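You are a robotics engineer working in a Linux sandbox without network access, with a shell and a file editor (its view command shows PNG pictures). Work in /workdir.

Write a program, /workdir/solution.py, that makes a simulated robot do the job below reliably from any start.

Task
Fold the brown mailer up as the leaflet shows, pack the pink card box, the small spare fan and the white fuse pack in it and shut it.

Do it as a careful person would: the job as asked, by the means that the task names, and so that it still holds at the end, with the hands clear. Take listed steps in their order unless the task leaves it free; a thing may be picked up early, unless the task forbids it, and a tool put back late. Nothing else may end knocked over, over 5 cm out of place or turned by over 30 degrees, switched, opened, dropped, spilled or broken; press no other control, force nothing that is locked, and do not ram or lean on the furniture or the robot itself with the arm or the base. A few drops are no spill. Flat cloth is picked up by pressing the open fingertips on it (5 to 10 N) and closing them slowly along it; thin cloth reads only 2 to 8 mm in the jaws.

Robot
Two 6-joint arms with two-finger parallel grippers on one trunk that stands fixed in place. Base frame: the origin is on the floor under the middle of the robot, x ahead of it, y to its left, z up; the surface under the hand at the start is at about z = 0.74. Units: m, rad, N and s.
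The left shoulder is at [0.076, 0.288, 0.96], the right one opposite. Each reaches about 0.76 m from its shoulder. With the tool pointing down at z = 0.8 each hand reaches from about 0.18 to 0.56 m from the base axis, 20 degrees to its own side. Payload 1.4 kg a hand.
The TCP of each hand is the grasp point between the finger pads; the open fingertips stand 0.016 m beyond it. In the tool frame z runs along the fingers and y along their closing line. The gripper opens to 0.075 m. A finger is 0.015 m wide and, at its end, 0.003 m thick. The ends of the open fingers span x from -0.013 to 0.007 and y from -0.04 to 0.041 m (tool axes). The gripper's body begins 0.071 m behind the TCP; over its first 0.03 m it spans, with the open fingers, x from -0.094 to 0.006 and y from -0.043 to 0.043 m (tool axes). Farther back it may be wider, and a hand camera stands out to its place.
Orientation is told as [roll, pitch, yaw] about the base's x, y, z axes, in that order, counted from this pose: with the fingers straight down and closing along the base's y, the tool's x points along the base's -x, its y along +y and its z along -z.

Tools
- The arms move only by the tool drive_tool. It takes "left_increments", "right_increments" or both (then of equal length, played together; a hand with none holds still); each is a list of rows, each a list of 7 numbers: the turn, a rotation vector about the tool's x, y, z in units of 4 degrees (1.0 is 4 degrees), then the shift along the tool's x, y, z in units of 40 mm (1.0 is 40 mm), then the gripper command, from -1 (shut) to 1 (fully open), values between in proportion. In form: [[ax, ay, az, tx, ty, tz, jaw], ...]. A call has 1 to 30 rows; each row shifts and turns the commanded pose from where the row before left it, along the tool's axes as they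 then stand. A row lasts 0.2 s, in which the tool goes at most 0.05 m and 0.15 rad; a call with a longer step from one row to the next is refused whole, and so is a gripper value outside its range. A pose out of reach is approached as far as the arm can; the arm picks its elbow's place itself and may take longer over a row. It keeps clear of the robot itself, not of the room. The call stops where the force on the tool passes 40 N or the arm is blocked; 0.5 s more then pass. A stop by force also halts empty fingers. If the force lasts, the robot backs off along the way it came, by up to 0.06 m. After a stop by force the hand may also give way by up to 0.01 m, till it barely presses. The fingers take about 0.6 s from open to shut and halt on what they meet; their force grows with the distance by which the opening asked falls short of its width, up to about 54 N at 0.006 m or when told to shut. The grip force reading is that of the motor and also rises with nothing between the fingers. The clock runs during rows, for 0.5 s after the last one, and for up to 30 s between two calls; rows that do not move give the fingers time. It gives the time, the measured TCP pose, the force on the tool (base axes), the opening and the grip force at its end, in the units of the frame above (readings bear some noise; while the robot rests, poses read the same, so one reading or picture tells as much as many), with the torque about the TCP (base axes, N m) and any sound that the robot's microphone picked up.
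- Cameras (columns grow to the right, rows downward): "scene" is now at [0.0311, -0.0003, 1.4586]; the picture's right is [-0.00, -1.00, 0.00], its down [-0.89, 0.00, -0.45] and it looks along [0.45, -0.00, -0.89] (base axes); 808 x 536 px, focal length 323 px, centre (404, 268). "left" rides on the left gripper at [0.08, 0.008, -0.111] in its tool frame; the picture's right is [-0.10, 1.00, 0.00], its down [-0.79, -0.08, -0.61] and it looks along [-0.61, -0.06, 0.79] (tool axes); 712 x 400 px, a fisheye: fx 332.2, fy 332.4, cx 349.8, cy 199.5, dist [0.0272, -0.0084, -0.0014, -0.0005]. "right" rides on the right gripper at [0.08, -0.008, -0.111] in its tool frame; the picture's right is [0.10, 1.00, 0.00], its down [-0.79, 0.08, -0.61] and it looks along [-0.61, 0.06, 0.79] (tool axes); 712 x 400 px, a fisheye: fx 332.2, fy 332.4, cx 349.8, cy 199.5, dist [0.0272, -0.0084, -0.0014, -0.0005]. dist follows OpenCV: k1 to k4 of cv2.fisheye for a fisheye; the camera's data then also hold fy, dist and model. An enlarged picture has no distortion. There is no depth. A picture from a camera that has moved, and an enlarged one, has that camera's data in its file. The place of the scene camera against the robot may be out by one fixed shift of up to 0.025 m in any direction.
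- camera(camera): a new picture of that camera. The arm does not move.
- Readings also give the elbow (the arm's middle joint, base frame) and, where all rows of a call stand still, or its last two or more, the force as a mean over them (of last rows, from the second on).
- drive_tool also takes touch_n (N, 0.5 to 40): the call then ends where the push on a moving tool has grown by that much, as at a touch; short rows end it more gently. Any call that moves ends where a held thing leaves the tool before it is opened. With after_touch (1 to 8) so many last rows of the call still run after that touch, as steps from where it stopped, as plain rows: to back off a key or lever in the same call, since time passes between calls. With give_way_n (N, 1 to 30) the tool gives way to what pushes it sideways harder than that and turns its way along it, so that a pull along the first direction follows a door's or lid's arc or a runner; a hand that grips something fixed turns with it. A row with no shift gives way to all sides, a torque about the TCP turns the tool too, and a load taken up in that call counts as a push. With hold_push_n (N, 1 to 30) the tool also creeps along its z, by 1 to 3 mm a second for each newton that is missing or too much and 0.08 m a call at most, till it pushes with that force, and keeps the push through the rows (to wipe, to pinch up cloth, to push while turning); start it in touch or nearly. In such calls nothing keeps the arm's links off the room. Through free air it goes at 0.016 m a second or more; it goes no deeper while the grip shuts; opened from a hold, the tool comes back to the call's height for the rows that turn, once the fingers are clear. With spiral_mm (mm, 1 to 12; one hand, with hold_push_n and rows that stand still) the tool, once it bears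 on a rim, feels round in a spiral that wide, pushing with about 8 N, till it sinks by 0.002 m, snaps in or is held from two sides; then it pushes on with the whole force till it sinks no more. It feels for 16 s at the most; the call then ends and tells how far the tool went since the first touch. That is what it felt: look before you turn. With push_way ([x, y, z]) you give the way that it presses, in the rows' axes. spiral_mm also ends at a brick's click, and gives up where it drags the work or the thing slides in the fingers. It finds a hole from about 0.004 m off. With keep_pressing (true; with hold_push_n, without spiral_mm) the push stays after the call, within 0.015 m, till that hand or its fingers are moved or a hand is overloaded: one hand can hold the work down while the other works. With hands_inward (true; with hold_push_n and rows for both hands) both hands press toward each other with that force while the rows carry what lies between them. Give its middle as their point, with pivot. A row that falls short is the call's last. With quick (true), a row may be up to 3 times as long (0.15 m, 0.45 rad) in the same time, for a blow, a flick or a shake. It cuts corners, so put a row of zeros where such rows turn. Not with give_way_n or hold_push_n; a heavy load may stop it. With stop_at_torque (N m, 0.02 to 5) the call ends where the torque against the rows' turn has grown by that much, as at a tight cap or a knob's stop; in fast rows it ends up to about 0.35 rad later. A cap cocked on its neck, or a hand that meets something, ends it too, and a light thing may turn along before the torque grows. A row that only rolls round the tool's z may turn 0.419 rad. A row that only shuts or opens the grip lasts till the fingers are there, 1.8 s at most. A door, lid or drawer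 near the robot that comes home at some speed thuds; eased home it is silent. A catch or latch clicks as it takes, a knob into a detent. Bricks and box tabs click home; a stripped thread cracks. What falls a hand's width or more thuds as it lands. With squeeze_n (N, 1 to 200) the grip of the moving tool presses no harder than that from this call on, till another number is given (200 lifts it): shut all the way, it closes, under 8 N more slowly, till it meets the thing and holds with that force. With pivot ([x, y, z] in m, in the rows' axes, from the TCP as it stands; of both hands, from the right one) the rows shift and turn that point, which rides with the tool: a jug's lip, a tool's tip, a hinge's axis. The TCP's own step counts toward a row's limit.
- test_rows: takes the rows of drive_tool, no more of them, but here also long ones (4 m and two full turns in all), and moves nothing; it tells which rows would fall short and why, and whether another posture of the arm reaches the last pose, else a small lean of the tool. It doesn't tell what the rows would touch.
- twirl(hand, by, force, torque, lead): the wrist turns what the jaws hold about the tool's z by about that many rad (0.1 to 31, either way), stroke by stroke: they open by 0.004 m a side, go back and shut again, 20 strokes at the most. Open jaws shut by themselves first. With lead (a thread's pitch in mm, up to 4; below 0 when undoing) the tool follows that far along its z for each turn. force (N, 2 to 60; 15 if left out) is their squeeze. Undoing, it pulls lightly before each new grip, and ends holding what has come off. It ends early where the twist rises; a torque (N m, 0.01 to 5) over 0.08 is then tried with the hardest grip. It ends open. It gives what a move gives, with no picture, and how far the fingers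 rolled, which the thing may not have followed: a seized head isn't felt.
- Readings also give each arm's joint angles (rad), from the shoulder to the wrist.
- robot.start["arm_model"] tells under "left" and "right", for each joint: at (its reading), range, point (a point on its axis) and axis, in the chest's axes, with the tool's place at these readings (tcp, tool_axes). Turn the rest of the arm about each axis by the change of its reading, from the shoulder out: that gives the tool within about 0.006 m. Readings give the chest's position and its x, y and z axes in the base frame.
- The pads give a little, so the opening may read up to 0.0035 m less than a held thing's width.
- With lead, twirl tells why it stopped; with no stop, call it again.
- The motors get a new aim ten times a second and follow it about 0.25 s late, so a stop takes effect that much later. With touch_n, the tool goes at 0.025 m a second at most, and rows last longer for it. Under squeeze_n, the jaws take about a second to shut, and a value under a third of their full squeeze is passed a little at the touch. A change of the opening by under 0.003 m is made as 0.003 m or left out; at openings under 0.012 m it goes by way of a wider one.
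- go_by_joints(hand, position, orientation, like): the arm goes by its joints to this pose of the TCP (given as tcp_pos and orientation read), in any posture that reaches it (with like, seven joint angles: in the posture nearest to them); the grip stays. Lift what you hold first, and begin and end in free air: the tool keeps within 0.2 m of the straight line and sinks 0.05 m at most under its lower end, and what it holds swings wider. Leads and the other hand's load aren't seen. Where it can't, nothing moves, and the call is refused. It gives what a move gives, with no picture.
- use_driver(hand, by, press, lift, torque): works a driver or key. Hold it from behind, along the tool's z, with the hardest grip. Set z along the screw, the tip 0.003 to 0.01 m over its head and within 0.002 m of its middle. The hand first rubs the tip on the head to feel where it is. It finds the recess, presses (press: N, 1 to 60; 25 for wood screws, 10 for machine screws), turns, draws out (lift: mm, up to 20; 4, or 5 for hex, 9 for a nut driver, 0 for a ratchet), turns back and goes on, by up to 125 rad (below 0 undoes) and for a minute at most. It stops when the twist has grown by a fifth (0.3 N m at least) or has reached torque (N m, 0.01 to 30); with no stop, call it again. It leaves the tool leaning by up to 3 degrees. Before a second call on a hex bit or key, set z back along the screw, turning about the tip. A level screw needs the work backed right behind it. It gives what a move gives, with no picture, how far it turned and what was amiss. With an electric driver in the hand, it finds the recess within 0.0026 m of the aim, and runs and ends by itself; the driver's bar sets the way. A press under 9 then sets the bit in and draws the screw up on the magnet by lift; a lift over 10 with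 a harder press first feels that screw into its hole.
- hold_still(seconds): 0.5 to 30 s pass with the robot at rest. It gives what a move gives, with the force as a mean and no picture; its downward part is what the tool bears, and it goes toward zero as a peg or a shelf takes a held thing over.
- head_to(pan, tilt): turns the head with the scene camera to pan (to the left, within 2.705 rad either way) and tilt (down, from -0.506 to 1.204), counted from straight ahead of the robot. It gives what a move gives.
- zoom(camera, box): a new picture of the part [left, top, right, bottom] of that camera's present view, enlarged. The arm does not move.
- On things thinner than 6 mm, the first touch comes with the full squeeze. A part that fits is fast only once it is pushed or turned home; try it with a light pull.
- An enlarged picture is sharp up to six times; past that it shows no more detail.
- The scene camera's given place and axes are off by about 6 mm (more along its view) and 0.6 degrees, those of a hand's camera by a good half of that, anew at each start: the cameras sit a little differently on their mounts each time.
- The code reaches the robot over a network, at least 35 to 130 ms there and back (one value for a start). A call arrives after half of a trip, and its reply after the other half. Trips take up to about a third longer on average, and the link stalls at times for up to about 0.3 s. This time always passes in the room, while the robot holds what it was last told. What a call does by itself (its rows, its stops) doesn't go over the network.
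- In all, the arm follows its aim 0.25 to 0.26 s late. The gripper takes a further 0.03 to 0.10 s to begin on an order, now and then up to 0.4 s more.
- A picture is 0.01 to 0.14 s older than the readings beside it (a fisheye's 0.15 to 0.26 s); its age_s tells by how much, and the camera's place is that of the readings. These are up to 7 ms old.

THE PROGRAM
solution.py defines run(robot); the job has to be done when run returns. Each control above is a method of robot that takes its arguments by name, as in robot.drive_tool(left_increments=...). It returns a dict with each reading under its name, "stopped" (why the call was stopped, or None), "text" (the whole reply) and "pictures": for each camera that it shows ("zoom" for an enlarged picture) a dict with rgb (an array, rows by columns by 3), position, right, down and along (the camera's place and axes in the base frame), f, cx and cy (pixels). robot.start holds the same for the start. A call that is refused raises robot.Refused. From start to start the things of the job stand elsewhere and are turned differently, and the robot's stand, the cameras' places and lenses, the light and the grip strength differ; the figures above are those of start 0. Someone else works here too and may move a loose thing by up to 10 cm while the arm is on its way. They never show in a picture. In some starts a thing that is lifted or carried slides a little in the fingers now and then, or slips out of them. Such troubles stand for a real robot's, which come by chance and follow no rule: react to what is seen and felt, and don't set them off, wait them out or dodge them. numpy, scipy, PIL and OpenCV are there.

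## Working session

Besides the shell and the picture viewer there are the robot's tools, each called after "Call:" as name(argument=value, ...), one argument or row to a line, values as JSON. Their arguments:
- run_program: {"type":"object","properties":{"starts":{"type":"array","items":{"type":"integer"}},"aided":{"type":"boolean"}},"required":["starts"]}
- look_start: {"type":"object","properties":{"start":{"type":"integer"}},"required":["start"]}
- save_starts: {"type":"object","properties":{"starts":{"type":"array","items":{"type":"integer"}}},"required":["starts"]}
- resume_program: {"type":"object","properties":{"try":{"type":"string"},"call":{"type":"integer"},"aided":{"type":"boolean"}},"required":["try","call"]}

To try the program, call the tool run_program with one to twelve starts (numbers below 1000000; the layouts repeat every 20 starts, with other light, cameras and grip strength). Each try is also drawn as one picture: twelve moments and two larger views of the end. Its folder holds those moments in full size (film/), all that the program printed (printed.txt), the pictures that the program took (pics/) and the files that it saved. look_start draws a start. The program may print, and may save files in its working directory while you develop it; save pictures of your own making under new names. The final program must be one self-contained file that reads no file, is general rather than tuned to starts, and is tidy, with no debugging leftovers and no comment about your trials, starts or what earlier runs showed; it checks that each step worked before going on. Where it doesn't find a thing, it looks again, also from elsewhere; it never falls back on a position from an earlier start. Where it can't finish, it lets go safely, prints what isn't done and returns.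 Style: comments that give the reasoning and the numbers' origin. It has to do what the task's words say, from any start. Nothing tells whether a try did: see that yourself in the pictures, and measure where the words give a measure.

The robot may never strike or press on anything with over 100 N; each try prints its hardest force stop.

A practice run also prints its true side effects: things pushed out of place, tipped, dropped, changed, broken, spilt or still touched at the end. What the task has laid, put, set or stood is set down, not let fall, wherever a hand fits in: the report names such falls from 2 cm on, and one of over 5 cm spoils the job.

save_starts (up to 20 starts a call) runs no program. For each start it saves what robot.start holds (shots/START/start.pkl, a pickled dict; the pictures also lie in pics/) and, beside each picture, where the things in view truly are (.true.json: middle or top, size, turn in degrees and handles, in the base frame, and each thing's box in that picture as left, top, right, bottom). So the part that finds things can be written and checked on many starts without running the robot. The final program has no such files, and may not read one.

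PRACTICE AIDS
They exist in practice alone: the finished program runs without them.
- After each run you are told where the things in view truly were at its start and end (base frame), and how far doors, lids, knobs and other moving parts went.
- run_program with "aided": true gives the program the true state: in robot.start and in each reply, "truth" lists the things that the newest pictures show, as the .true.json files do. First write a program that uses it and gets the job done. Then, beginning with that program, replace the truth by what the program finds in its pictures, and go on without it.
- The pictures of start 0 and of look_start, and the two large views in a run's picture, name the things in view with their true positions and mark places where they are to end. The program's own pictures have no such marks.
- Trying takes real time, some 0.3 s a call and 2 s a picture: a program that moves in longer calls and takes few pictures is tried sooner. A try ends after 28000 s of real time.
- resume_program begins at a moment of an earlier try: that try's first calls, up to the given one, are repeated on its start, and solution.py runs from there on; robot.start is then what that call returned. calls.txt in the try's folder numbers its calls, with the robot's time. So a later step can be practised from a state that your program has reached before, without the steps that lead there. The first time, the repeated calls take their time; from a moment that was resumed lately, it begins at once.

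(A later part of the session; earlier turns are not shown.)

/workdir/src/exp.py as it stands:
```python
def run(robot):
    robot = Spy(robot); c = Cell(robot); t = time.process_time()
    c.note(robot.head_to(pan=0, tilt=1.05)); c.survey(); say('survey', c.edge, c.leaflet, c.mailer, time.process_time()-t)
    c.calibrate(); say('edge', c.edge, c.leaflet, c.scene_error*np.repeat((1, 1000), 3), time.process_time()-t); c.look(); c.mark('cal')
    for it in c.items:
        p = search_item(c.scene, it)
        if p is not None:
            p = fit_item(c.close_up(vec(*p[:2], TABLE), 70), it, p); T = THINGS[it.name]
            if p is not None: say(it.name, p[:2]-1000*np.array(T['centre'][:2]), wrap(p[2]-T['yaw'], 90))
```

```bash
cd /workdir && cat steps.py pack.py exp.py
```

```text
GRIP_U = 55
def worker(s): return 'right' if s > 0 else 'left'
def holder(s): return 'left' if s > 0 else 'right'
def fold_front(b, box, top=146):
    H, W = 'left', 'right'
    b.move(box, {H: [dict(p=(-55, 55, 60), R=axes((0.95, 0, -1), y=(0, 1, 0)), gap=75, joints=True), dict(p=(-55, 55, 10)), dict(p=(-55, 55, 2), step=3), dict(F=(0, 0, -20))]})
    R = axes((-0.45, sind(17), -cosd(17)), x=(1, 0, 0)); f = np.sign(-R[1, 1])
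    def at(a, k=1):
        v, z = (-46-62.5*cosd(a), -16+62.5*sind(a)) if a < 73 else (-51.5-46*cosd(a), 46*sind(a))
        return dict(p=(50, v, z), F=k*vec(0, 3*max(sind(a), a < 90), 3*cosd(a)), step=4, f=f)
    b.move(box, {W: [dict(p=(50, -125, 50), R=R, gap=75, f=f, joints=True), dict(p=(50, -125, -14), step=8), dict(p=(50, -110, -14), F=(0, 4, 0), step=3)]+[at(a) for a in range(5, top+1, 5)]})
    b.rep('top'); b.wait(10); b.rep('held')
    b.move(box, {W: [at(a, 0) for a in range(top-6, 60, -8)]+[dict(p=(50, -100, 100))]})
    b.move(box, {H: [dict(F=(0, 0, 0)), dict(by=(-30, 0, 100))]}); b.rep('front')
def grip_R(s, lean=40): return axes((s*sind(lean), 0, -cosd(lean)), x=(-s, 0, 0))
def front_grip(s, lean, tilt=0, z=0):
    Q = rx(rad(tilt)); o = vec(0, -51.5, 0)
    return dict(p=o+Q@vec(-GRIP_U*s, 0, 32)+[0, 0, z], R=Q@grip_R(s, lean))
def take_front(b, box, s, lean=40):
    g = front_grip(s, lean)
    b.move(box, {holder(s): [dict(p=g['p']-g['R'][:, 2]*75, R=g['R'], gap=45, joints=True), dict(g, step=10), dict(gap=-5, n=5)]})
def lean_tool(az, tilt, roll, s=1):
    R = rz(rad(az))@ry(rad(tilt))@np.diag([1., -1, -1])@rz(rad(roll))
    return R if s > 0 else np.diag([-1., 1, 1])@R@np.diag([1., -1, 1])
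def carry(b, s, box, to, lean=40):
    b.move(box, {holder(s): [dict(front_grip(s, lean, 15, 25), F=(0, 0, 0), step=8), dict(front_grip(s, lean, 15, 25), frame=to, step=12), dict(front_grip(s, lean), frame=to, step=5)]})
def crease_back(b, box, lean, top=64):
    R = lean_tool(45, 32, 70)
    b.move(box, {'right': [dict(p=(70, 76, 50), R=R, gap=0, joints=True), dict(p=(50, 76, 12)), dict(p=(50, 76, 4), step=3), dict(F=(0, 0, -9))]})
    def at(a, F=0):
        g = front_grip(1, lean, -a/8); g['p'] = g['p']+103*vec(0, 1-cosd(a), sind(a))
        return dict(g, F=F*vec(0, sind(a), cosd(a)), step=8)
    b.move(box, {'left': [at(a, 1.5) for a in np.linspace(0, top, 13)[1:]]}); b.wait(6); b.rep('beta')
    b.move(box, {'left': [at(a) for a in np.linspace(top, 30, 7)[1:]]})
    b.move(box, {'right': [dict(F=(0, 0, 0)), dict(by=(30, 0, 45)), dict(by=(110, -10, 30))]}); b.park('right')
    b.move(box, {'left': [at(a) for a in range(25, -1, -5)]}); b.rep('lowered')
def lid_grip(back, lid=0):
    R, t = frames(dict(back=back, lid=lid))['lid']
    return dict(p=R@[60, 180, 0]+t, R=R@axes((-cosd(40), -sind(40), 0), x=(sind(40), -cosd(40), 0)))
def let_go(b, h, back=80):
    a = b.arms[h]; b.move(WORLD, {h: [dict(F=(0, 0, 0)), dict(gap=45, n=5), dict(by=-a.goal[1][:, 2]*back)]}); b.park(h)
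def held_box(b, s):
    arm = b.arms[holder(s)]; tip = arm.tip(); n = arm.actual()[1][:, 1]; n = n*np.sign(n@(arm.goal[1]@grip_R(s).T)[:, 1]) if 0 else n*grip_R(s)[1, 1]
    v = vec(n[0], n[1], 0)/np.hypot(n[0], n[1]); u = np.cross(v, (0, 0, 1)); up = np.cross(u, n)
    hinge = tip-up*(tip[2]-TABLE-CARD/2)/up[2]
    return Frame(hinge+51.5*v+GRIP_U*s*u-[0, 0, CARD/2], np.c_[u, v, (0, 0, 1)])
def sweep(b, h, frame, at, stops, force, most, extra=lambda a: np.zeros(3), f=0, tag=''):
    """follow the arc at(a) from stop to stop; the push along it is learnt from the lag"""
    def way(a): d = at(a+.5)['p']-at(a-.5)['p']; return d/np.linalg.norm(d)
    for a0, a1 in zip(stops, stops[1:]):
        n = max(2, int(abs(a1-a0)/4))
        b.move(frame, {h: [dict(at(a), F=force*way(a)+extra(a), step=8) for a in np.linspace(a0, a1, n+1)[1:]]})
        more, lag = b.arms[h].shortfall(frame.R@way(a1), f); b.rep(f'{tag} {a1} f{force:.1f} lag{lag:.0f}')
        force = np.clip(force+0.8*more, 0, most)
    return force
def fold_back(b, a0, lean, top=160):
    b.move(held_box(b, 1), {'left': [dict(front_grip(1, lean, 22), F=(0, 0, -12))]}); box = held_box(b, 1)
    g = lid_grip(a0)
    b.move(box, {'right': [dict(p=g['p']-g['R'][:, 2]*70, R=g['R'], gap=70, joints=True), dict(g, step=10), dict(gap=-5, n=5)]}); b.rep('lid pinched', 'right', frame=box)
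    def lid(a): return np.interp(a, (25, 60, 95, 160), (0, -5, -8, -62))
    def at(a): return lid_grip(a, lid(a))
    def extra(a): return -np.interp(a, (25, 55), (0, 4))*vec(0, cosd(a), sind(a))
    F = sweep(b, 'right', box, at, (a0, 45, 62, 80, 98, 110, 122, 134, 145, 153, top, top, top), 1, 14, extra, tag='back')
    b.look(); b.wait(10); b.rep('held', 'right', frame=box)
    b.move(box, {'right': [dict(lid_grip(a, l), F=(0, 0, 0), step=8) for a, l in ((145, -52), (130, -40), (115, -25), (100, -5), (90, 8))]}); b.wait(4)
    b.move(box, {'right': [dict(lid_grip(90, -12), step=8)]}); let_go(b, 'right', 70); b.look(); b.rep('released')
def mirror(s, p): return vec(s*p[0], p[1], p[2])
def press_down(b, s, lean, tilt=5):
    b.move(held_box(b, s), {holder(s): [dict(front_grip(s, lean, tilt), F=(0, 0, -12))]}); return held_box(b, s)
EARS = {'bear': ((6, 60, 60), (-36, 60, 88)), 'fear': ((-25, 48, 75), (16, 50, 25))}
def fold_ear(b, s, box, ear, ang, top=156, hold=5):
    h = worker(s); sv = 1 if ear == 'bear' else -1
    def at(a, F=0):
        R = lean_tool(*[np.interp(a, (0, 160), k) for k in zip(*EARS[ear])])
        Q, t = frames({**ang, ear+'R': a})[ear+'R']; n = -Q[:, 2]
        p = Q@[85+35, sv*(51.5+25), 0]+t+n*(6.3*abs(n@R[:, 0])+3*abs(n@R[:, 1])+CARD/2)
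        return dict(p=mirror(s, p), R=R if s > 0 else np.diag([-1., 1, 1])@R@np.diag([1., -1, 1]), F=mirror(s, -F*n), step=6)
    g = at(-32 if ear == 'bear' else -18)
    b.move(box, {h: [dict(p=g['p']-60*g['R'][:, 2], R=g['R'], gap=0, joints=True), g]})
    b.move(box, {h: [at(a, 1) for a in np.linspace(-12, top, 18)]}); b.rep(ear+' top', h, frame=box); b.wait(hold); b.rep('held')
    g = at(60)
    b.move(box, {h: [at(a) for a in np.linspace(top-10, 60, 8)]+[dict(by=-70*g['R'][:, 2]+[0, 0, 30])]}); b.rep(ear)
def side_tool(s, lean, pitch=22):
    return ry(rad(s*lean))@rx(rad(pitch))@axes((0, 0, -1), x=(0, -1, 0))
def roll_side(b, s, hold):
    h, H = worker(s), holder(s); box = hold.box()
    def upper(outer, total, r=37):
        top = min(0.85*total, 85); return on(dict(outerR=outer, topR=top, innerR=total-top), 'innerR', 158.1+r, 0, -2.9)
    R = side_tool(s, 60); p = mirror(s, upper(20, 0))
    b.move(box, {h: [dict(p=p+[s*70, 0, 25], R=R, gap=0, f=s, joints=True)]})
    b.move(box, {H: [dict(hold.tipped, F=(0, 0, 0), step=8)]}); b.rep('lifted')
    b.move(box, {h: [dict(p=p+[s*40, 0, 0], f=s), dict(p=p, step=10)]})
    box = hold.set_down(box); b.rep('on finger', h, frame=box)
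    b.move(box, {h: [dict(p=mirror(s, upper(a, 0)), f=s, gap=np.interp(a, (45, 90), (0, 70)), F=vec(-s*sind(a), 0, cosd(a)), step=8) for a in range(25, 91, 5)]}); b.rep('up')
    def at(total):
        p = upper(90, total, np.interp(total, (110, 160), (37, 54))); d = p-[92, 0, np.interp(total, (110, 160), (31, 12))]
        lean = np.clip(np.degrees(np.arctan2(d[2], -d[0])), 0, 60)
        return dict(p=mirror(s, p), R=side_tool(s, lean), gap=min(np.hypot(d[0], d[2])-3, 70), f=s, F=(-s, 0, -1.5), step=6)
    for a0, a1 in ((10, 50), (60, 90), (100, 130), (140, 160)):
        b.move(box, {h: [at(a) for a in range(a0, a1+1, 10)]}); b.rep(f'roll {a1}', h, frame=box, f=s)
    return seat_tab(b, s, box)
def seat_tab(b, s, box):
    h = worker(s); b.sounds.clear()
    def rep(t): b.rep(f"{t} {b.reply[h+'_gripper_force']}", h, frame=box)
    b.move(box, {h: [dict(p=(s*91, 0, 12), R=side_tool(s, 0), gap=26, f=-s, F=(0, 0, -2.5), step=4)]}); rep('ready')
    for squeeze in (14, 20, 28):
        b.move(box, {h: [dict(gap=-5, n=8, f=0, p=(s*85, 0, 14), F=(0, 0, 0))]}, squeeze_n=squeeze); rep('pinched')
        if b.arms[h].opening < 10.5: break
    for F in (14, 18, 22, 26, 30):
        b.move(box, {h: [dict(p=(s*85, 0, 10), F=(0, 0, -F), n=3)]}); rep(f'press {F}')
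        if b.sounds: break
    b.move(box, {h: [dict(F=(0, 0, 0)), dict(gap=26, n=4)]}); rep('opened')
    b.move(box, {h: [dict(p=(s*85, -15, 90))]}, squeeze_n=200); b.rep('side')
    return box
class FrontHold:
    def __init__(self, b, lean):
        self.b, self.hand = b, 'left'; self.down = front_grip(1, lean, 3)
        self.tipped = front_grip(1, lean, 25, 40); self.tipped['R'] = ry(rad(-12))@self.tipped['R']
    def box(self): return held_box(self.b, 1)
    def set_down(self, box):
        self.b.move(box, {self.hand: [dict(self.down, step=6), dict(F=(0, 0, -12))]}); return self.box()
class SideHold(FrontHold):
    def __init__(self, b, s, box):
        self.b, self.s, self.hand = b, s, worker(s); R = side_tool(s, 0); p = vec(85*s, 0, 30)
        self.down = dict(p=p, R=R); self.tipped = dict(p=p+[0, 0, 12], R=ry(rad(13*s))@R)
        b.move(box, {self.hand: [dict(p=p+[0, -20, 55], R=R, gap=36, joints=True), dict(self.down, step=10), dict(gap=-5, n=5)]})
        self.v = box.local(b.arms[self.hand].tip())[1]
    def box(self):
        arm = self.b.arms[self.hand]; n = -arm.actual()[1][:, 1]; u = vec(n[0], n[1], 0)/np.hypot(n[0], n[1]); v = np.cross((0, 0, 1), u)
        o = arm.tip()-85.2*self.s*u-self.v*v; o[2] = TABLE; return Frame(o, np.c_[u, v, (0, 0, 1)])
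    def carry(self, to):
        up = dict(p=self.down['p']+[0, 0, 12], R=self.down['R'])
        self.b.move(self.box(), {self.hand: [dict(up, F=(0, 0, 0), step=6), dict(up, frame=to, step=12)]}); return self.set_down(to)
def right_back_wall(b, s, box, back):
    def at(a): return dict(p=mirror(s, on(dict(back=a, bearR=90), 'bearR', 85+30, 51.5+32)), R=rx(rad(a-75))@side_tool(s, 0, 15), step=6)
    g = at(back); h = worker(s)
    b.move(box, {h: [dict(p=g['p']-60*g['R'][:, 2], R=g['R'], gap=36, joints=True), dict(g, step=10), dict(gap=-5, n=5)]}, squeeze_n=8)
    b.move(box, {h: [at(a) for a in np.linspace(back, 96, 5)]}); b.rep('upright', h, frame=box)
    b.move(box, {h: [dict(gap=36, n=4), dict(by=(0, -25, 60))]}, squeeze_n=200); b.rep('righted')
def flip(s, R): return R if s > 0 else np.diag([-1., 1, 1])@R@np.diag([1., -1, 1])
def tuck_grip(s, lid, tuck, slant=30, side=1):
    R, t = frames(dict(back=89, lid=lid, tuck=tuck))['tuck']
    return dict(p=mirror(s, R@[26, 214.1+20, 0]+t), R=flip(s, R@axes((-cosd(slant), -sind(slant), 0), x=side*vec(sind(slant), -cosd(slant), 0))))
def ridge_grip(s, lid, tuck, slant=32):
    """the front fingertip on the tuck, the other on the lid"""
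    ang = dict(back=90.5, lid=lid, tuck=tuck)
    A, B = on(ang, 'lid', 15, 214.1-34, -CARD/2), on(ang, 'tuck', 15, 214.1+41, -CARD/2); gap = np.linalg.norm(B-A)
    y = (B-A)/gap; inward = np.cross((1, 0, 0), y); z = cosd(slant)*inward-[sind(slant), 0, 0]
    return dict(p=mirror(s, B+1.5*y-6.3*sind(slant)*inward), R=flip(s, axes(z, y=y)), gap=gap-1, f=s, step=6)
def fold_wing(b, s, box, lid, top=156):
    h = worker(s)
    def at(a):
        R = lean_tool(*[np.interp(a, (0, 160), k) for k in ((-6, -46), (74, 50), (88, -5))])
        Q, t = frames(dict(back=89, lid=np.interp(a, (0, 15, 70, 130), (lid, -3, -3, -20)), wingR=a))['wingR']; n = -Q[:, 2]
        p = Q@[77+42, 114.4+50, 0]+t+n*(6.3*abs(n@R[:, 0])+3*abs(n@R[:, 1])+CARD/2)
        return dict(p=mirror(s, p), R=flip(s, R), step=6)
    g = at(-30); travel(b, h, box, dict(p=g['p']-60*g['R'][:, 2], R=g['R'], gap=0)); b.move(box, {h: [g, at(0)]})
    sweep(b, h, box, at, (0, 30, 60, 90, 120, 140, top), 1.5, 4, tag='wing')
    b.wait(5); b.rep('held'); g = at(60)
    b.move(box, {h: [dict(at(a), F=(0, 0, 0)) for a in np.linspace(top-10, 60, 8)]+[dict(by=-70*g['R'][:, 2]+[0, 0, 20])]}); b.rep('wing')
def crease_tuck(b, s, box, lid, top=124):
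    h = worker(s); g = tuck_grip(s, lid, 0, 60)
    def at(l, t, F): return dict(tuck_grip(s, l, t, 60), F=F, step=8)
    travel(b, h, box, dict(p=g['p']-55*g['R'][:, 2], R=g['R'], gap=60)); b.move(box, {h: [dict(g, step=10), dict(gap=-5, n=5)]}); b.rep('tuck pinched', h, frame=box)
    for a0, a1 in ((0, 30), (40, 90), (96, top)):
        b.move(box, {h: [at(np.interp(a, (50, top), (-18, -34)), a, (0, np.interp(a, (0, 20, top), (0, -0.5, -1.5)), -5)) for a in np.linspace(a0, a1, 6)]}); b.rep(f'tuck {a1}', h, frame=box)
    b.wait(5)
    for L in (((-25, 105), (-10, 85), (0, 70), (15, 60)), ((25, 55), (36, 50))):
        b.move(box, {h: [at(l, t, (0, -1, -3.5)) for l, t in L]}); b.rep(f'lid {L[-1]}', h, frame=box)
    b.wait(3); g = tuck_grip(s, 12, 66, 60)
    b.move(box, {h: [dict(g, F=(0, 0, 0), step=8), dict(gap=40, n=4), dict(by=-55*g['R'][:, 2])]}); b.rep('tuck')
def shut_lid(b, s, box, lid, tuck):
    h = worker(s)
    def at(l, t, on_lid, on_tuck): return dict(ridge_grip(s, l, t), F=-on_lid*vec(0, cosd(l), sind(l))-on_tuck*vec(0, cosd(l+t), sind(l+t)))
    g = ridge_grip(s, lid, tuck); g['gap'] += 4; inward = -vec(0, cosd(lid+36), sind(lid+36))
    travel(b, h, box, dict(g, p=g['p']-45*inward)); b.move(box, {h: [g]}); b.snap(h); b.rep('on tuck', h, frame=box, f=s)
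    extra = np.zeros(3)
    for L in ([(lid+8, tuck, 0.6, 0.2), (28, tuck, 1.2, 0.3), (38, tuck+3, 1.3, 0.3)], [(39, 85, 0.8, 1), (40, 95, 0.9, 1.4)], [(41, 106, 1.1, 1.8), (42, 116, 1.4, 2.1)], [(47, 116, 1.5, 2), (52, 116, 1.5, 2)], [(56, 116, 1.5, 2), (60, 116, 1.5, 2)], [(64, 115, 1.5, 2), (68, 113, 1.5, 1.8)]):
        b.move(box, {h: [dict(w, p=w['p']+extra) for w in (at(*e) for e in L)]}); want = ridge_grip(s, *L[-1][:2])['p']
        b.snap(h); b.rep(f'lid {L[-1][:2]} {np.round(want)} {np.round(extra)}', h, frame=box, f=s)
        extra = np.clip(extra+0.8*(want-box.local(b.arms[h].tip(s))), -10, 10)
    b.mark('tucked')
    def press(l, line, gap, F):
        y = vec(0, -sind(line), cosd(line)); R = flip(s, axes(cosd(32)*np.cross((1, 0, 0), y)-[sind(32), 0, 0], y=y))
        return dict(p=mirror(s, on(dict(back=90.5, lid=l), 'lid', 15, 214.1-32, -CARD/2-3))+[0, 0, -4], R=R, f=-s, gap=gap, F=-F*vec(0, cosd(l), sind(l)), step=5)
    b.move(box, {h: [press(71, 116, 42, 2), press(77, 102, 52, 2.5)]}); b.snap(h); b.rep('tuck free', h, frame=box, f=-s)
    b.move(box, {h: [press(83, 92, 58, 2.5), press(88, 85, 58, 3)]}); b.rep('down', h, frame=box, f=-s)
    b.move(box, {h: [press(91, 85, 58, 6)]}); b.snap(h); b.rep('pressed', h, frame=box, f=-s); b.wait(10)
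    b.move(box, {h: [dict(F=(0, 0, 0)), dict(by=(s*20, 0, 70), step=10)]}); b.rep('shut')
# name: length, width, the side that the jaws span, and in the tray: u, the way to the hand's camera, and the leans that fit
ITEMS = {'pink card box': dict(size=(70, 45), across=(90,), u=9, az=-90, leans=(27,)),
         'small spare fan': dict(size=(50, 50), across=(0, 90), u=-45, az=180, leans=(-15, 0, 10)),
         'white fuse pack': dict(size=(55, 32), across=(0,), u=54, az=0, leans=(-15, 0, 10))}
def pack_item(b, name, xy, yaw):
    it = ITEMS[name]; h = 'left' if xy[1] > 0 else 'right'; box = b.box; best = (-9, None)
    width = it['size'][it['across'][0] == 90]; spot = vec(it['u'], 2, 0); at = Frame((*xy, TABLE), np.eye(3))
    for lean in it['leans']:
        for a in it['across']:
            for k in (-90, 90):
                R0, R1 = lean_tool(yaw+a+k, lean, 0), lean_tool(it['az'], lean, 0); z = 3+6.5*abs(sind(lean))
                poses = [(at.point((0, 0, z+d)), R0) for d in (0, 100)]+[(box.point(spot+[0, 0, z+d]), box.R@R1) for d in (0, 100)]
                m = min(margin(inverse(h, p-16*R[:, 2], R)) for p, R in poses)
                if m > best[0]: best = (m, R0, R1, z)
    m, R0, R1, z = best; say(name, m); gap = min(width+24, 75)
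    travel(b, h, at, dict(p=(0, 0, 60), R=R0, gap=gap)); b.snap(h)
    b.move(at, {h: [dict(p=(0, 0, z), step=8), dict(gap=-5, n=7)]}, squeeze_n=10); b.rep('gripped', h, frame=at)
    b.move(at, {h: [dict(p=(0, 0, 110), step=12)]})
    out = vec(np.sign(it['u'])*3*(it['az'] != -90), 0, 0); high = spot+out+[0, 0, 100]
    b.move(box, {h: [dict(p=high+[0, -30, 0], R=R1, joints=True), dict(p=high+[0, 0, -25])]}); b.snap(h); b.rep('over', h, frame=box)
    b.move(box, {h: [dict(p=spot+out+[0, 0, z+CARD+4], step=7), dict(p=spot+[0, 0, z+CARD-0.5], step=3)]}); b.rep('in', h, frame=box)
    b.move(box, {h: [dict(gap=width+6, n=5)]}); b.rep('open', h, frame=box)
    b.move(box, {h: [dict(by=(0, 0, 80), step=8), dict(by=(0, -30, 20))]}, squeeze_n=200); b.park(h); b.look(); t = b.T[name]
    b.rep(f"packed {np.round(b.box.local(1000*np.array(t['centre'])))} {t['yaw']-b.M[3]} {t['tilt']}")
def stage_item(b, name, xy, yaw, to):
    it = ITEMS[name]; h = 'left' if xy[1] > 0 else 'right'; best = (-9, None); at = Frame((*xy, TABLE), np.eye(3))
    width = it['size'][it['across'][0] == 90]
    for lean in (0, 15, 30, 40):
        for a in it['across']:
            for k in (-90, 90):
                R0 = lean_tool(yaw+a+k, lean, 0); z = 3+6.5*abs(sind(lean))
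                m = min(margin(inverse(h, at.point((0, 0, z+d))-16*R0[:, 2], R0)) for d in (0, 50))
                if m > best[0]: best = (m, R0, z)
    m, R0, z = best; say(name, m)
    travel(b, h, at, dict(p=(0, 0, 50), R=R0, gap=75))
    b.move(at, {h: [dict(p=(0, 0, z), step=8), dict(gap=-5, n=7)]}, squeeze_n=10); b.rep('gripped', h, frame=at)
    b.move(WORLD, {h: [dict(by=(0, 0, 8), step=4), dict(p=(*to, TABLE+z+8), step=12), dict(by=(0, 0, -8), step=4), dict(gap=75, n=5), dict(by=(0, 0, 60))]})
def first(b):
    b.park(); b.look(); box=b.box
    R=axes((0,0.35,-1),y=(-1,0,0))
    b.move(box,{h:[dict(p=(-s*170,62,60),R=R,gap=0,joints=True),dict(p=(-s*170,62,10)),dict(p=(-s*170,62,0),step=3),dict(p=(-s*170,-38,0),step=6),dict(p=(-s*170,-30,60))] for h,s in SIDE.items()})
    b.rep('pushed'); fold_front(b,b.box); b.park('right')
    take_front(b,b.box,1,20); b.rep('pinched','left')
    P1=on_table(392,0,-105); P2=on_table(420,55,-127)
    carry(b,1,b.box,P1,20); crease_back(b,P1,20); carry(b,1,P1,P2,20); b.rep('P2'); b.mark('P2')
def second(b):
    fold_back(b,b.ang['back'],20)
    P3=on_table(455,30,-100); carry(b,1,held_box(b,1),P3,20); b.mark('walls')
def ears(b,s,lean=20):
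    box=press_down(b,s,lean); b.look(); b.rep('down'); ang=dict(front=85,back=b.ang['back'],lid=-12)
    fold_ear(b,s,box,'bear',ang); b.look(); fold_ear(b,s,box,'fear',ang); b.look(); b.rep('ears'); return box
def left_side(b,box):
    hold=SideHold(b,1,box); b.rep('taken','right'); let_go(b,'left'); box=hold.carry(on_table(450,-30,-80)); b.look(); b.rep('held R','right'); say(box.origin); ang=dict(front=87,back=85,lid=-18)
    box=b.box; hold.v=box.local(b.arms['right'].tip())[1]
    fold_ear(b,-1,box,'bear',ang,158); b.look(); fold_ear(b,-1,box,'fear',ang); b.look(); b.mark('earsL')
    roll_side(b,-1,hold); b.park('left'); let_go(b,'right'); b.look(); b.rep('end'); b.mark('tray')
def drag(b,s,box,P):
    b.move(box,{holder(s):[dict(front_grip(s,20,0,6),F=(0,0,0),step=6),dict(front_grip(s,20,0,6),frame=P,step=10),dict(front_grip(s,20),frame=P)]})
def wings(b):
    for s,P in ((-1,on_table(450,-10,-72)),(1,on_table(450,10,-108))):
        b.look(); box=b.box; take_front(b,box,s,20); drag(b,s,box,P)
        b.box=box=press_down(b,s,20,0); b.look(); b.rep('held'); say(box.origin)
        fold_wing(b,s,box,b.ang['lid']); b.park(worker(s))
        if s>0: drag(b,s,held_box(b,s),on_table(460,0,-131))
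        let_go(b,holder(s)); b.box=P; b.rep('wing done')
    b.mark('wings')
def close(b):
    b.look(); crease_tuck(b,1,b.box,b.ang['lid']); b.move(b.box,{'right':[dict(by=(50,0,30))]}); b.park('right'); b.look(); b.rep('creased'); b.mark('creased')
    shut_lid(b,1,b.box,b.ang['lid'],b.ang.get('tuck',55)); b.park(); b.look(); b.rep('end'); b.wait(30); b.look(); b.rep('later')
def packing(b):
    b.look(); box=b.box; take_front(b,box,1,20); drag(b,1,box,on_table(450,-20,-90)); let_go(b,'left'); b.look(); b.truth(b.robot.camera(camera='scene')); t=b.T['small spare fan']; stage_item(b,'small spare fan',1000*np.array(t['centre'][:2]),t['yaw'],(440,260)); b.park(); b.truth(b.robot.camera(camera='scene'))
    for n in ITEMS:
        t=b.T[n]; pack_item(b,n,1000*np.array(t['centre'][:2]),t['yaw'])
    b.mark('packed')
def run(robot):
    b=resumed(robot,7); shut_lid(b,1,b.box,b.ang['lid'],b.ang.get('tuck',55)); b.park(); b.look(); b.rep('end'); b.wait(30); b.look(); b.rep('later')
```

```bash
cd /workdir && cat src/dev.py src/exp.py mk.sh off.py cal3.py cal4.py last.sh
```

```text
import pickle, sys, time, base64, zlib, traceback
np.set_printoptions(precision=1, suppress=True, linewidth=200)
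def say(*a):
    with open('log.txt', 'a') as f: print(*a, file=f)
TN = {'front wall': 'front', 'back wall': 'back', 'lid': 'lid', 'tuck flap': 'tuck'}
for _n, _w in (('R', 'right'), ('L', 'left')): TN.update({_w+' front ear': 'front_ear'+_n, _w+' back ear': 'back_ear'+_n, _w+' outer wall': 'outer'+_n, _w+' wall top': 'top'+_n, _w+' inner wall': 'inner'+_n, _w+' lid wing': 'wing'+_n})
TRUE = {}; THINGS = {}; SHOWN = {}; NOW = dict(t=0, pic=0)
class Spy:
    def __init__(s, robot): s.r = robot; s.start = robot.start; s.Refused = robot.Refused; s.got(robot.start)
    def got(s, r):
        NOW['t'] = r.get('time', NOW['t'])
        for t in r.get('truth', []):
            n = t['name'].replace('brown mailer ', ''); THINGS[n] = t
            if n in TN: TRUE[TN[n]] = t['now']
            if n == 'brown mailer': TRUE.update(x=1000*t['centre'][0], y=1000*t['centre'][1], z=1000*t['centre'][2]-741.4, yaw=t['yaw'], tilt=t['tilt'])
        odd = [l for l in r.get('text', '').split('\n') if any(k in l for k in ('heard', 'stopped in', 'out of reach'))]
        if odd: say('   NOTE', *[l[:160] for l in odd])
        return r
    def __getattr__(s, n): return lambda **k: s.got(getattr(s.r, n)(**k))
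def short(k): return k.replace('front_ear', 'fe').replace('back_ear', 'be')
def _rep(s, tag, *hs, f=0, frame=None):
    fr = frame or s.box; o = f"{NOW['t']:.0f} {tag} "
    for h in hs: a = s.arms[h]; o += f"{h[0]}{np.round(fr.local(a.tip(f))).astype(int).tolist()} g{a.opening:.1f} F{np.round(a.force@fr.R).astype(int).tolist()} ".replace(', ', ',')
    ch = {k: round(v) for k, v in TRUE.items() if abs(SHOWN.get(k, 0)-v) >= 1.5}; SHOWN.update(ch)
    say(o+' '.join(f'{short(k)}={v}' for k, v in ch.items()))
def _seen(s, wrong, state, sure, found):
    say(f"   seen wrong{wrong:.0f} n{found.sum()} "+' '.join(f"{short(k)}={state[k]:.0f}({wrap(state[k]-TRUE.get(k, state[k])):+.1f}~{v:.1f})" for k, v in sure.items()))
def _check(s, paths):
    n = max(map(len, paths.values())); g = []
    for k in sorted(set(list(range(0, n, 3))+[n-1])):
        S = {h: s.arms[h].spheres(paths[h][k] if h in paths else None) for h in SIDE}
        g.append((clearance(S['left'], (), S['right']), min(clearance(a, [STAND]) for a in S.values()), min(clearance(a, [block(s.leaflet, 1200, TABLE, 1100)]) for a in S.values())))
    g = np.min(g, 0)
    if g.min() < 10: say('   TIGHT hands,stand,leaflet', np.round(g))
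def _calibrated(s, sights, fit, usual):
    r = fit.fun[39:].reshape(-1, 6); x = fit.x*usual
    say('CAL cost', round(fit.cost), 'rms', np.sqrt((r**2).mean(1)), 'blank err', [round(wrap(s.mailer[k]-TRUE.get(k, 0)), 1) for k in ('x', 'y', 'yaw')])
    for a in x[:36].reshape(2, 18): say('   ', np.round(a*np.repeat((1000, 1, 1000), (12, 3, 3)), 1))
    pickle.dump(sights, open('sights.pkl', 'wb')) if 0 else None
    pickle.dump([(h, q, (c.origin, c.R), (b.origin, b.R), w) for h, q, c, b, w in sights], open('sights.pkl', 'wb'))
def _plain(o):
    if isinstance(o, Frame): return ('Frame', o.origin, o.R)
    return o
def _mark(s, name):
    s.wait(0.5); say('MARK', name, NOW['t'])
    d = {k: v for k, v in s.__dict__.items() if k not in ('robot', 'arms', 'items', 'scene', 'carried')}
    pickle.dump((d, {h: {k: _plain(v) for k, v in a.__dict__.items()} for h, a in s.arms.items()}, [i.pose for i in s.items], TRUE), open(f'ck_{name}.pkl', 'wb'))
def _resume(s):
    d, A, poses, T = pickle.loads(zlib.decompress(base64.b64decode(CK))); s.__dict__.update(d); TRUE.update(T)
    for h, a in s.arms.items(): a.__dict__.update({k: Frame(*v[1:]) if isinstance(v, tuple) and isinstance(v[0], str) else v for k, v in A[h].items()})
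    for i, p in zip(s.items, poses): i.pose = p
    s.overview()
Body.rep, Body.seen, Body.check, Body.calibrated, Body.mark, Body.resume = _rep, _seen, _check, _calibrated, _mark, _resume
CK = None
def run(robot):
    robot = Spy(robot); c = Cell(robot); t = time.process_time()
    c.note(robot.head_to(pan=0, tilt=1.05)); c.survey(); say('survey', c.edge, c.leaflet, c.mailer, time.process_time()-t)
    c.calibrate(); say('edge', c.edge, c.leaflet, c.scene_error*np.repeat((1, 1000), 3), time.process_time()-t); c.look(); c.mark('cal')
    for it in c.items:
        p = search_item(c.scene, it)
        if p is not None:
            p = fit_item(c.close_up(vec(*p[:2], TABLE), 70), it, p); T = THINGS[it.name]
            if p is not None: say(it.name, p[:2]-1000*np.array(T['centre'][:2]), wrap(p[2]-T['yaw'], 90))
# sh mk.sh [run_start mark]  -> dev build of solution.py; with a mark embeds that checkpoint and prints the call to resume from
cat src/p[1-9]*.py src/dev.py src/exp.py > solution.py
if [ -n "$2" ]; then d=$(ls -d runs/$1*); python3 - $d $2 <<'P'
import sys,zlib,base64
d,m=sys.argv[1:]; t=[float(l.split()[2]) for l in open(d+'/log.txt') if l.startswith('MARK '+m+' ')][0]
open('solution.py','a').write("CK=%r\n"%base64.b64encode(zlib.compress(open(f'{d}/ck_{m}.pkl','rb').read())).decode())
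print(d,min(((abs(float(l.split()[1])-t),l.strip()) for l in open(d+'/calls.txt') if 'hold_still' in l))[1])
P
fi
# offline harness: the program with a kinematic stand-in for the robot
import glob,json,subprocess
subprocess.run(['sh','mk.sh']); exec(open('solution.py').read())
LAY=pickle.load(open('lay.pkl','rb'))
def say(*a): print(*a)
def load(f):
    p={k:np.array(v) if isinstance(v,list) else v for k,v in json.load(open(f[:-4]+'.json')).items()}; p['rgb']=cv2.imread(f)[...,::-1].copy(); return p
def overlay(view,solids,im=None,col=(255,0,0)):
    im=view.rgb.copy() if im is None else im
    for p,f in solids:
        n=len(p.corners)//2
        for C in (p.corners[:n],p.corners[n:])[:1+(p.offsets[-1]>3)]:
            Q=f.point(np.vstack([np.linspace(a,b,5) for a,b in zip(C,np.roll(C,-1,0))]))
            cv2.polylines(im,[np.round(view.project(Q)*16).astype('i4')],True,col,1,cv2.LINE_AA,4)
    return im
def montage(ims,n=3,s=0.6,name='pics/a.png'):
    W,H=int(808*s),int(536*s); o=[]
    for a in ims:
        k=min(W/a.shape[1],H/a.shape[0]); a=cv2.resize(a,None,fx=k,fy=k,interpolation=cv2.INTER_AREA); z=np.zeros((H,W,3),'u1'); z[:min(H,a.shape[0]),:min(W,a.shape[1])]=a[:H,:W]; o.append(z)
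    while len(o)%n: o.append(o[0]*0)
    cv2.imwrite(name,np.vstack([np.hstack(o[i:i+n]) for i in range(0,len(o),n)])[...,::-1])
class Fake:
    def __init__(s,n): s.start=pickle.load(open(f'shots/{n}/start.pkl','rb')); s.calls=0; s.rows=0
class Dry(Cell):
    def __init__(s,n):
        Cell.__init__(s,Fake(n)); L=LAY[n]; s.mailer=dict(L['blank']); s.edge=L['edge']; s.leaflet=s.edge+430; s.quiet=True
        for it in s.items: it.pose=vec(*L['items'].get(it.name,(500,-280,10)))
    def drive(s,paths,options=None):
        for h,p in paths.items():
            a=s.arms[h]; a.rows(p); a.measured=a.sent=a.goal; a.opening=max(a.gap,2); a.lag=a.lag*0
        s.robot.calls+=1; s.robot.rows+=len(p); return dict(text='',stopped=None)
    def wait(s,t): s.robot.rows+=5*t
    def look(s,*g,**k): return __import__('collections').defaultdict(float)
    def rep(s,*a,**k):
        if not s.quiet: print(a[0])
    def mark(s,n): pass
from off import *
src=open('src/p3_see.py').read(); a=src.index('def fit_outline'); bb=src.index('def fit_camera'); F=src[a:bb]
F=F.replace("        step = np.zeros(len(x))","        J[:,-1]=1; found=found-x[-1]\n        step = np.zeros(len(x))")
exec(F)
def fit_camera(view,state,spread,bias):
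    solids=mailer_solids(state)
    x,H,found=fit_outline(view,view.warm,0.08,lambda x:(solids,view.camera.nudged(x[:6])),np.zeros(7),np.r_[np.repeat(spread,3),bias],(12,8,4,3))
    return view.camera.nudged(x[:6]),np.linalg.inv(H)[:6,:6],found,x[6]
us=np.repeat((.025,.006,3.5,0.006),(6,6,3,3)); SAG=vec(0,3.5,9,8.5,0,0)*1e-3
def model(h,mount,y,q): return Frame(*forward(h,q+y[:6]+(SAG+y[6:12])*weight_load(h,q))).times(mount.nudged(y[12:]))
def solve(h,mount,L):
    f=lambda x:np.r_[x,np.ravel([w@c.nudge_to(model(h,mount,x*us,q)) for q,c,w in L])]
    r=least_squares(f,np.zeros(18),loss='cauchy',f_scale=3); return r.x*us,r
OUT={}
for d in sorted(glob.glob('runs/060_start*/sights.pkl')):
    n=int(d.split('start')[1].split('/')[0]); S=pickle.load(open(d,'rb')); m=LAY[n]['blank']; true=on_table(*m.values())
    for h in SIDE:
        mount=Arm(h,Fake(n).start).mount; L=[]; f=[x for x in sorted(glob.glob(d[:-10]+f'pics/*_{h}.png')) if '000_' not in x]
        for hh,q,c,b,w in S:
            if hh==h: T=true.times(Frame(*b).inverted()); L.append((q,T.times(Frame(*c)),w@np.kron(np.eye(2),T.R).T))
        y,r=solve(h,mount,L); print(n,h,'first',round(r.cost),y*np.repeat((1e3,1,1e3),(12,3,3)))
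        for bias in (1e-3,1):
            M=[];B=[]
            for (q,_,_),x in zip(L,f):
                c,C,found,bi=fit_camera(View(load(x),model(h,mount,y,q)),m,(10,.03),bias); B.append(bi)
                M.append((q,c,np.linalg.cholesky(np.linalg.inv(C+np.diag(np.repeat((.7,.003),3)**2))).T)); OUT.setdefault((n,h,bias),[]).append((q,c.origin,c.R,C,found.sum()))
            y2,r=solve(h,mount,M); E=np.array([c.nudge_to(model(h,mount,y2,q)) for q,c,w in M])*np.repeat((1,1e3),3)
            print('    ',bias,round(r.cost),y2*np.repeat((1e3,1,1e3),(12,3,3)),np.median(abs(E),0)*1.5,np.array(B).mean().round(2),np.array(B).std().round(2))
pickle.dump(OUT,open('cal3.pkl','wb'))
from off import *
OUT=pickle.load(open('cal3.pkl','rb')); SAG=vec(0,3.5,9,8.5,0,0)*1e-3
D=[]
for (n,h,b),L in OUT.items():
    if b!=1: continue
    mount=Arm(h,Fake(n).start).mount; prev=inverse(h,parked(h)['p']+16*UP,DOWN); V=[]
    for q,o,R,C,k in L:
        V.append(dict(q=q,c=Frame(o,R),C=C,l=weight_load(h,q),s=np.clip((q-prev)/0.02,-1,1),k=k)); prev=q
    D.append((n,h,mount,[v for v in V if v['k']>120]))
FE=dict(o=(lambda v:np.ones(6),.025),g=(lambda v:v['l'],.006),s=(lambda v:v['s'],.005),b=(lambda v:np.tanh(v['l']/.03)*(0,0,0,1,1,1),.005),k=(lambda v:v['q']-vec(.5,.5,1.5,.7,1.57,0),.01),
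        S=(lambda v:np.sin(v['q']),.02),C=(lambda v:np.cos(v['q']),.02),T=(lambda v:np.sin(2*v['q']),.005),U=(lambda v:np.cos(2*v['q']),.005))
def run(use,show=False,base=0):
    tot=0;EE=[];ev=0
    for n,h,mount,V in D:
        us=np.r_[np.repeat((3.5,.006),3),np.repeat([FE[k][1] for k in use],6),np.repeat((2,.005),3)*(base+1e-6)]
        def err(x):
            y=x*us; out=[]
            for v in V:
                f=Frame(*forward(h,v['q']+SAG*v['l']+(y[6:-6].reshape(-1,6)*[FE[k][0](v) for k in use]).sum(0))).times(mount.nudged(y[:6]))
                f=Frame(shoulder(h)+y[-6:-3],turn(y[-3:])).times(Frame(f.origin-shoulder(h),f.R)); out.append(v['c'].nudge_to(f))
            return np.array(out)
        W=[np.linalg.cholesky(np.linalg.inv(v['C']+np.diag(np.repeat((.7,.003),3)**2))).T for v in V]
        def f(x): return np.r_[x,np.ravel([w@e for w,e in zip(W,err(x))])]
        x=np.zeros(len(us)); r=f(x); J=np.stack([(f(1e-3*e)-r)/1e-3 for e in np.eye(len(x))],1)
        for _ in range(3): x=x-np.linalg.lstsq(J,f(x),rcond=None)[0]
        c=(f(x)**2).sum(); tot+=c; ev+=c+np.linalg.slogdet(J.T@J)[1]; EE.append(err(x)*np.repeat((1,1e3),3))
        if show: print(n,h,round(c),(x*us*1e3)[12:-6],(x*us)[-6:]*np.repeat((1,1e3),3))
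    print(use,base,'chi2',round(tot),'evidence',round(ev),np.vstack(EE).std(0),sum(len(d[3]) for d in D)*6)
if __name__=='__main__':
    for u in ('o','og','os','ob','ok','oSC','oTU','oSCTU','ogs','osb','osk'): run(u)
    run('o',base=1); run('os',True); run('oSC',True)
# usage: sh last.sh [ncols] [scale]  -> prints log of newest run, montage of its pics in pics/a.png
d=$(ls -dt runs/*/ | head -1); echo $d; cat $d/log.txt
python3 - "$d" ${1:-3} ${2:-0.6} ${3:-16} <<'P'
import sys,glob,cv2,numpy as np
f=[x for x in sorted(glob.glob(sys.argv[1]+'pics/*.png')) if '/000_' not in x][-int(sys.argv[4]):]
n=int(sys.argv[2]); s=float(sys.argv[3]); W,H=int(808*s),int(536*s); ims=[]
for x in f:
    a=cv2.imread(x); k=W/a.shape[1]; a=cv2.resize(a,None,fx=k,fy=k,interpolation=cv2.INTER_AREA); o=np.zeros((H,W,3),'u1'); o[:min(H,a.shape[0]),:min(W,a.shape[1])]=a[:H,:W]
    cv2.putText(o,x.split('/')[-1][:-4],(3,14),0,0.5,(0,255,255)); ims.append(o)
if ims:
    while len(ims)%n: ims.append(ims[0]*0)
    cv2.imwrite('pics/a.png',np.vstack([np.hstack(ims[i:i+n]) for i in range(0,len(ims),n)]))
P
```

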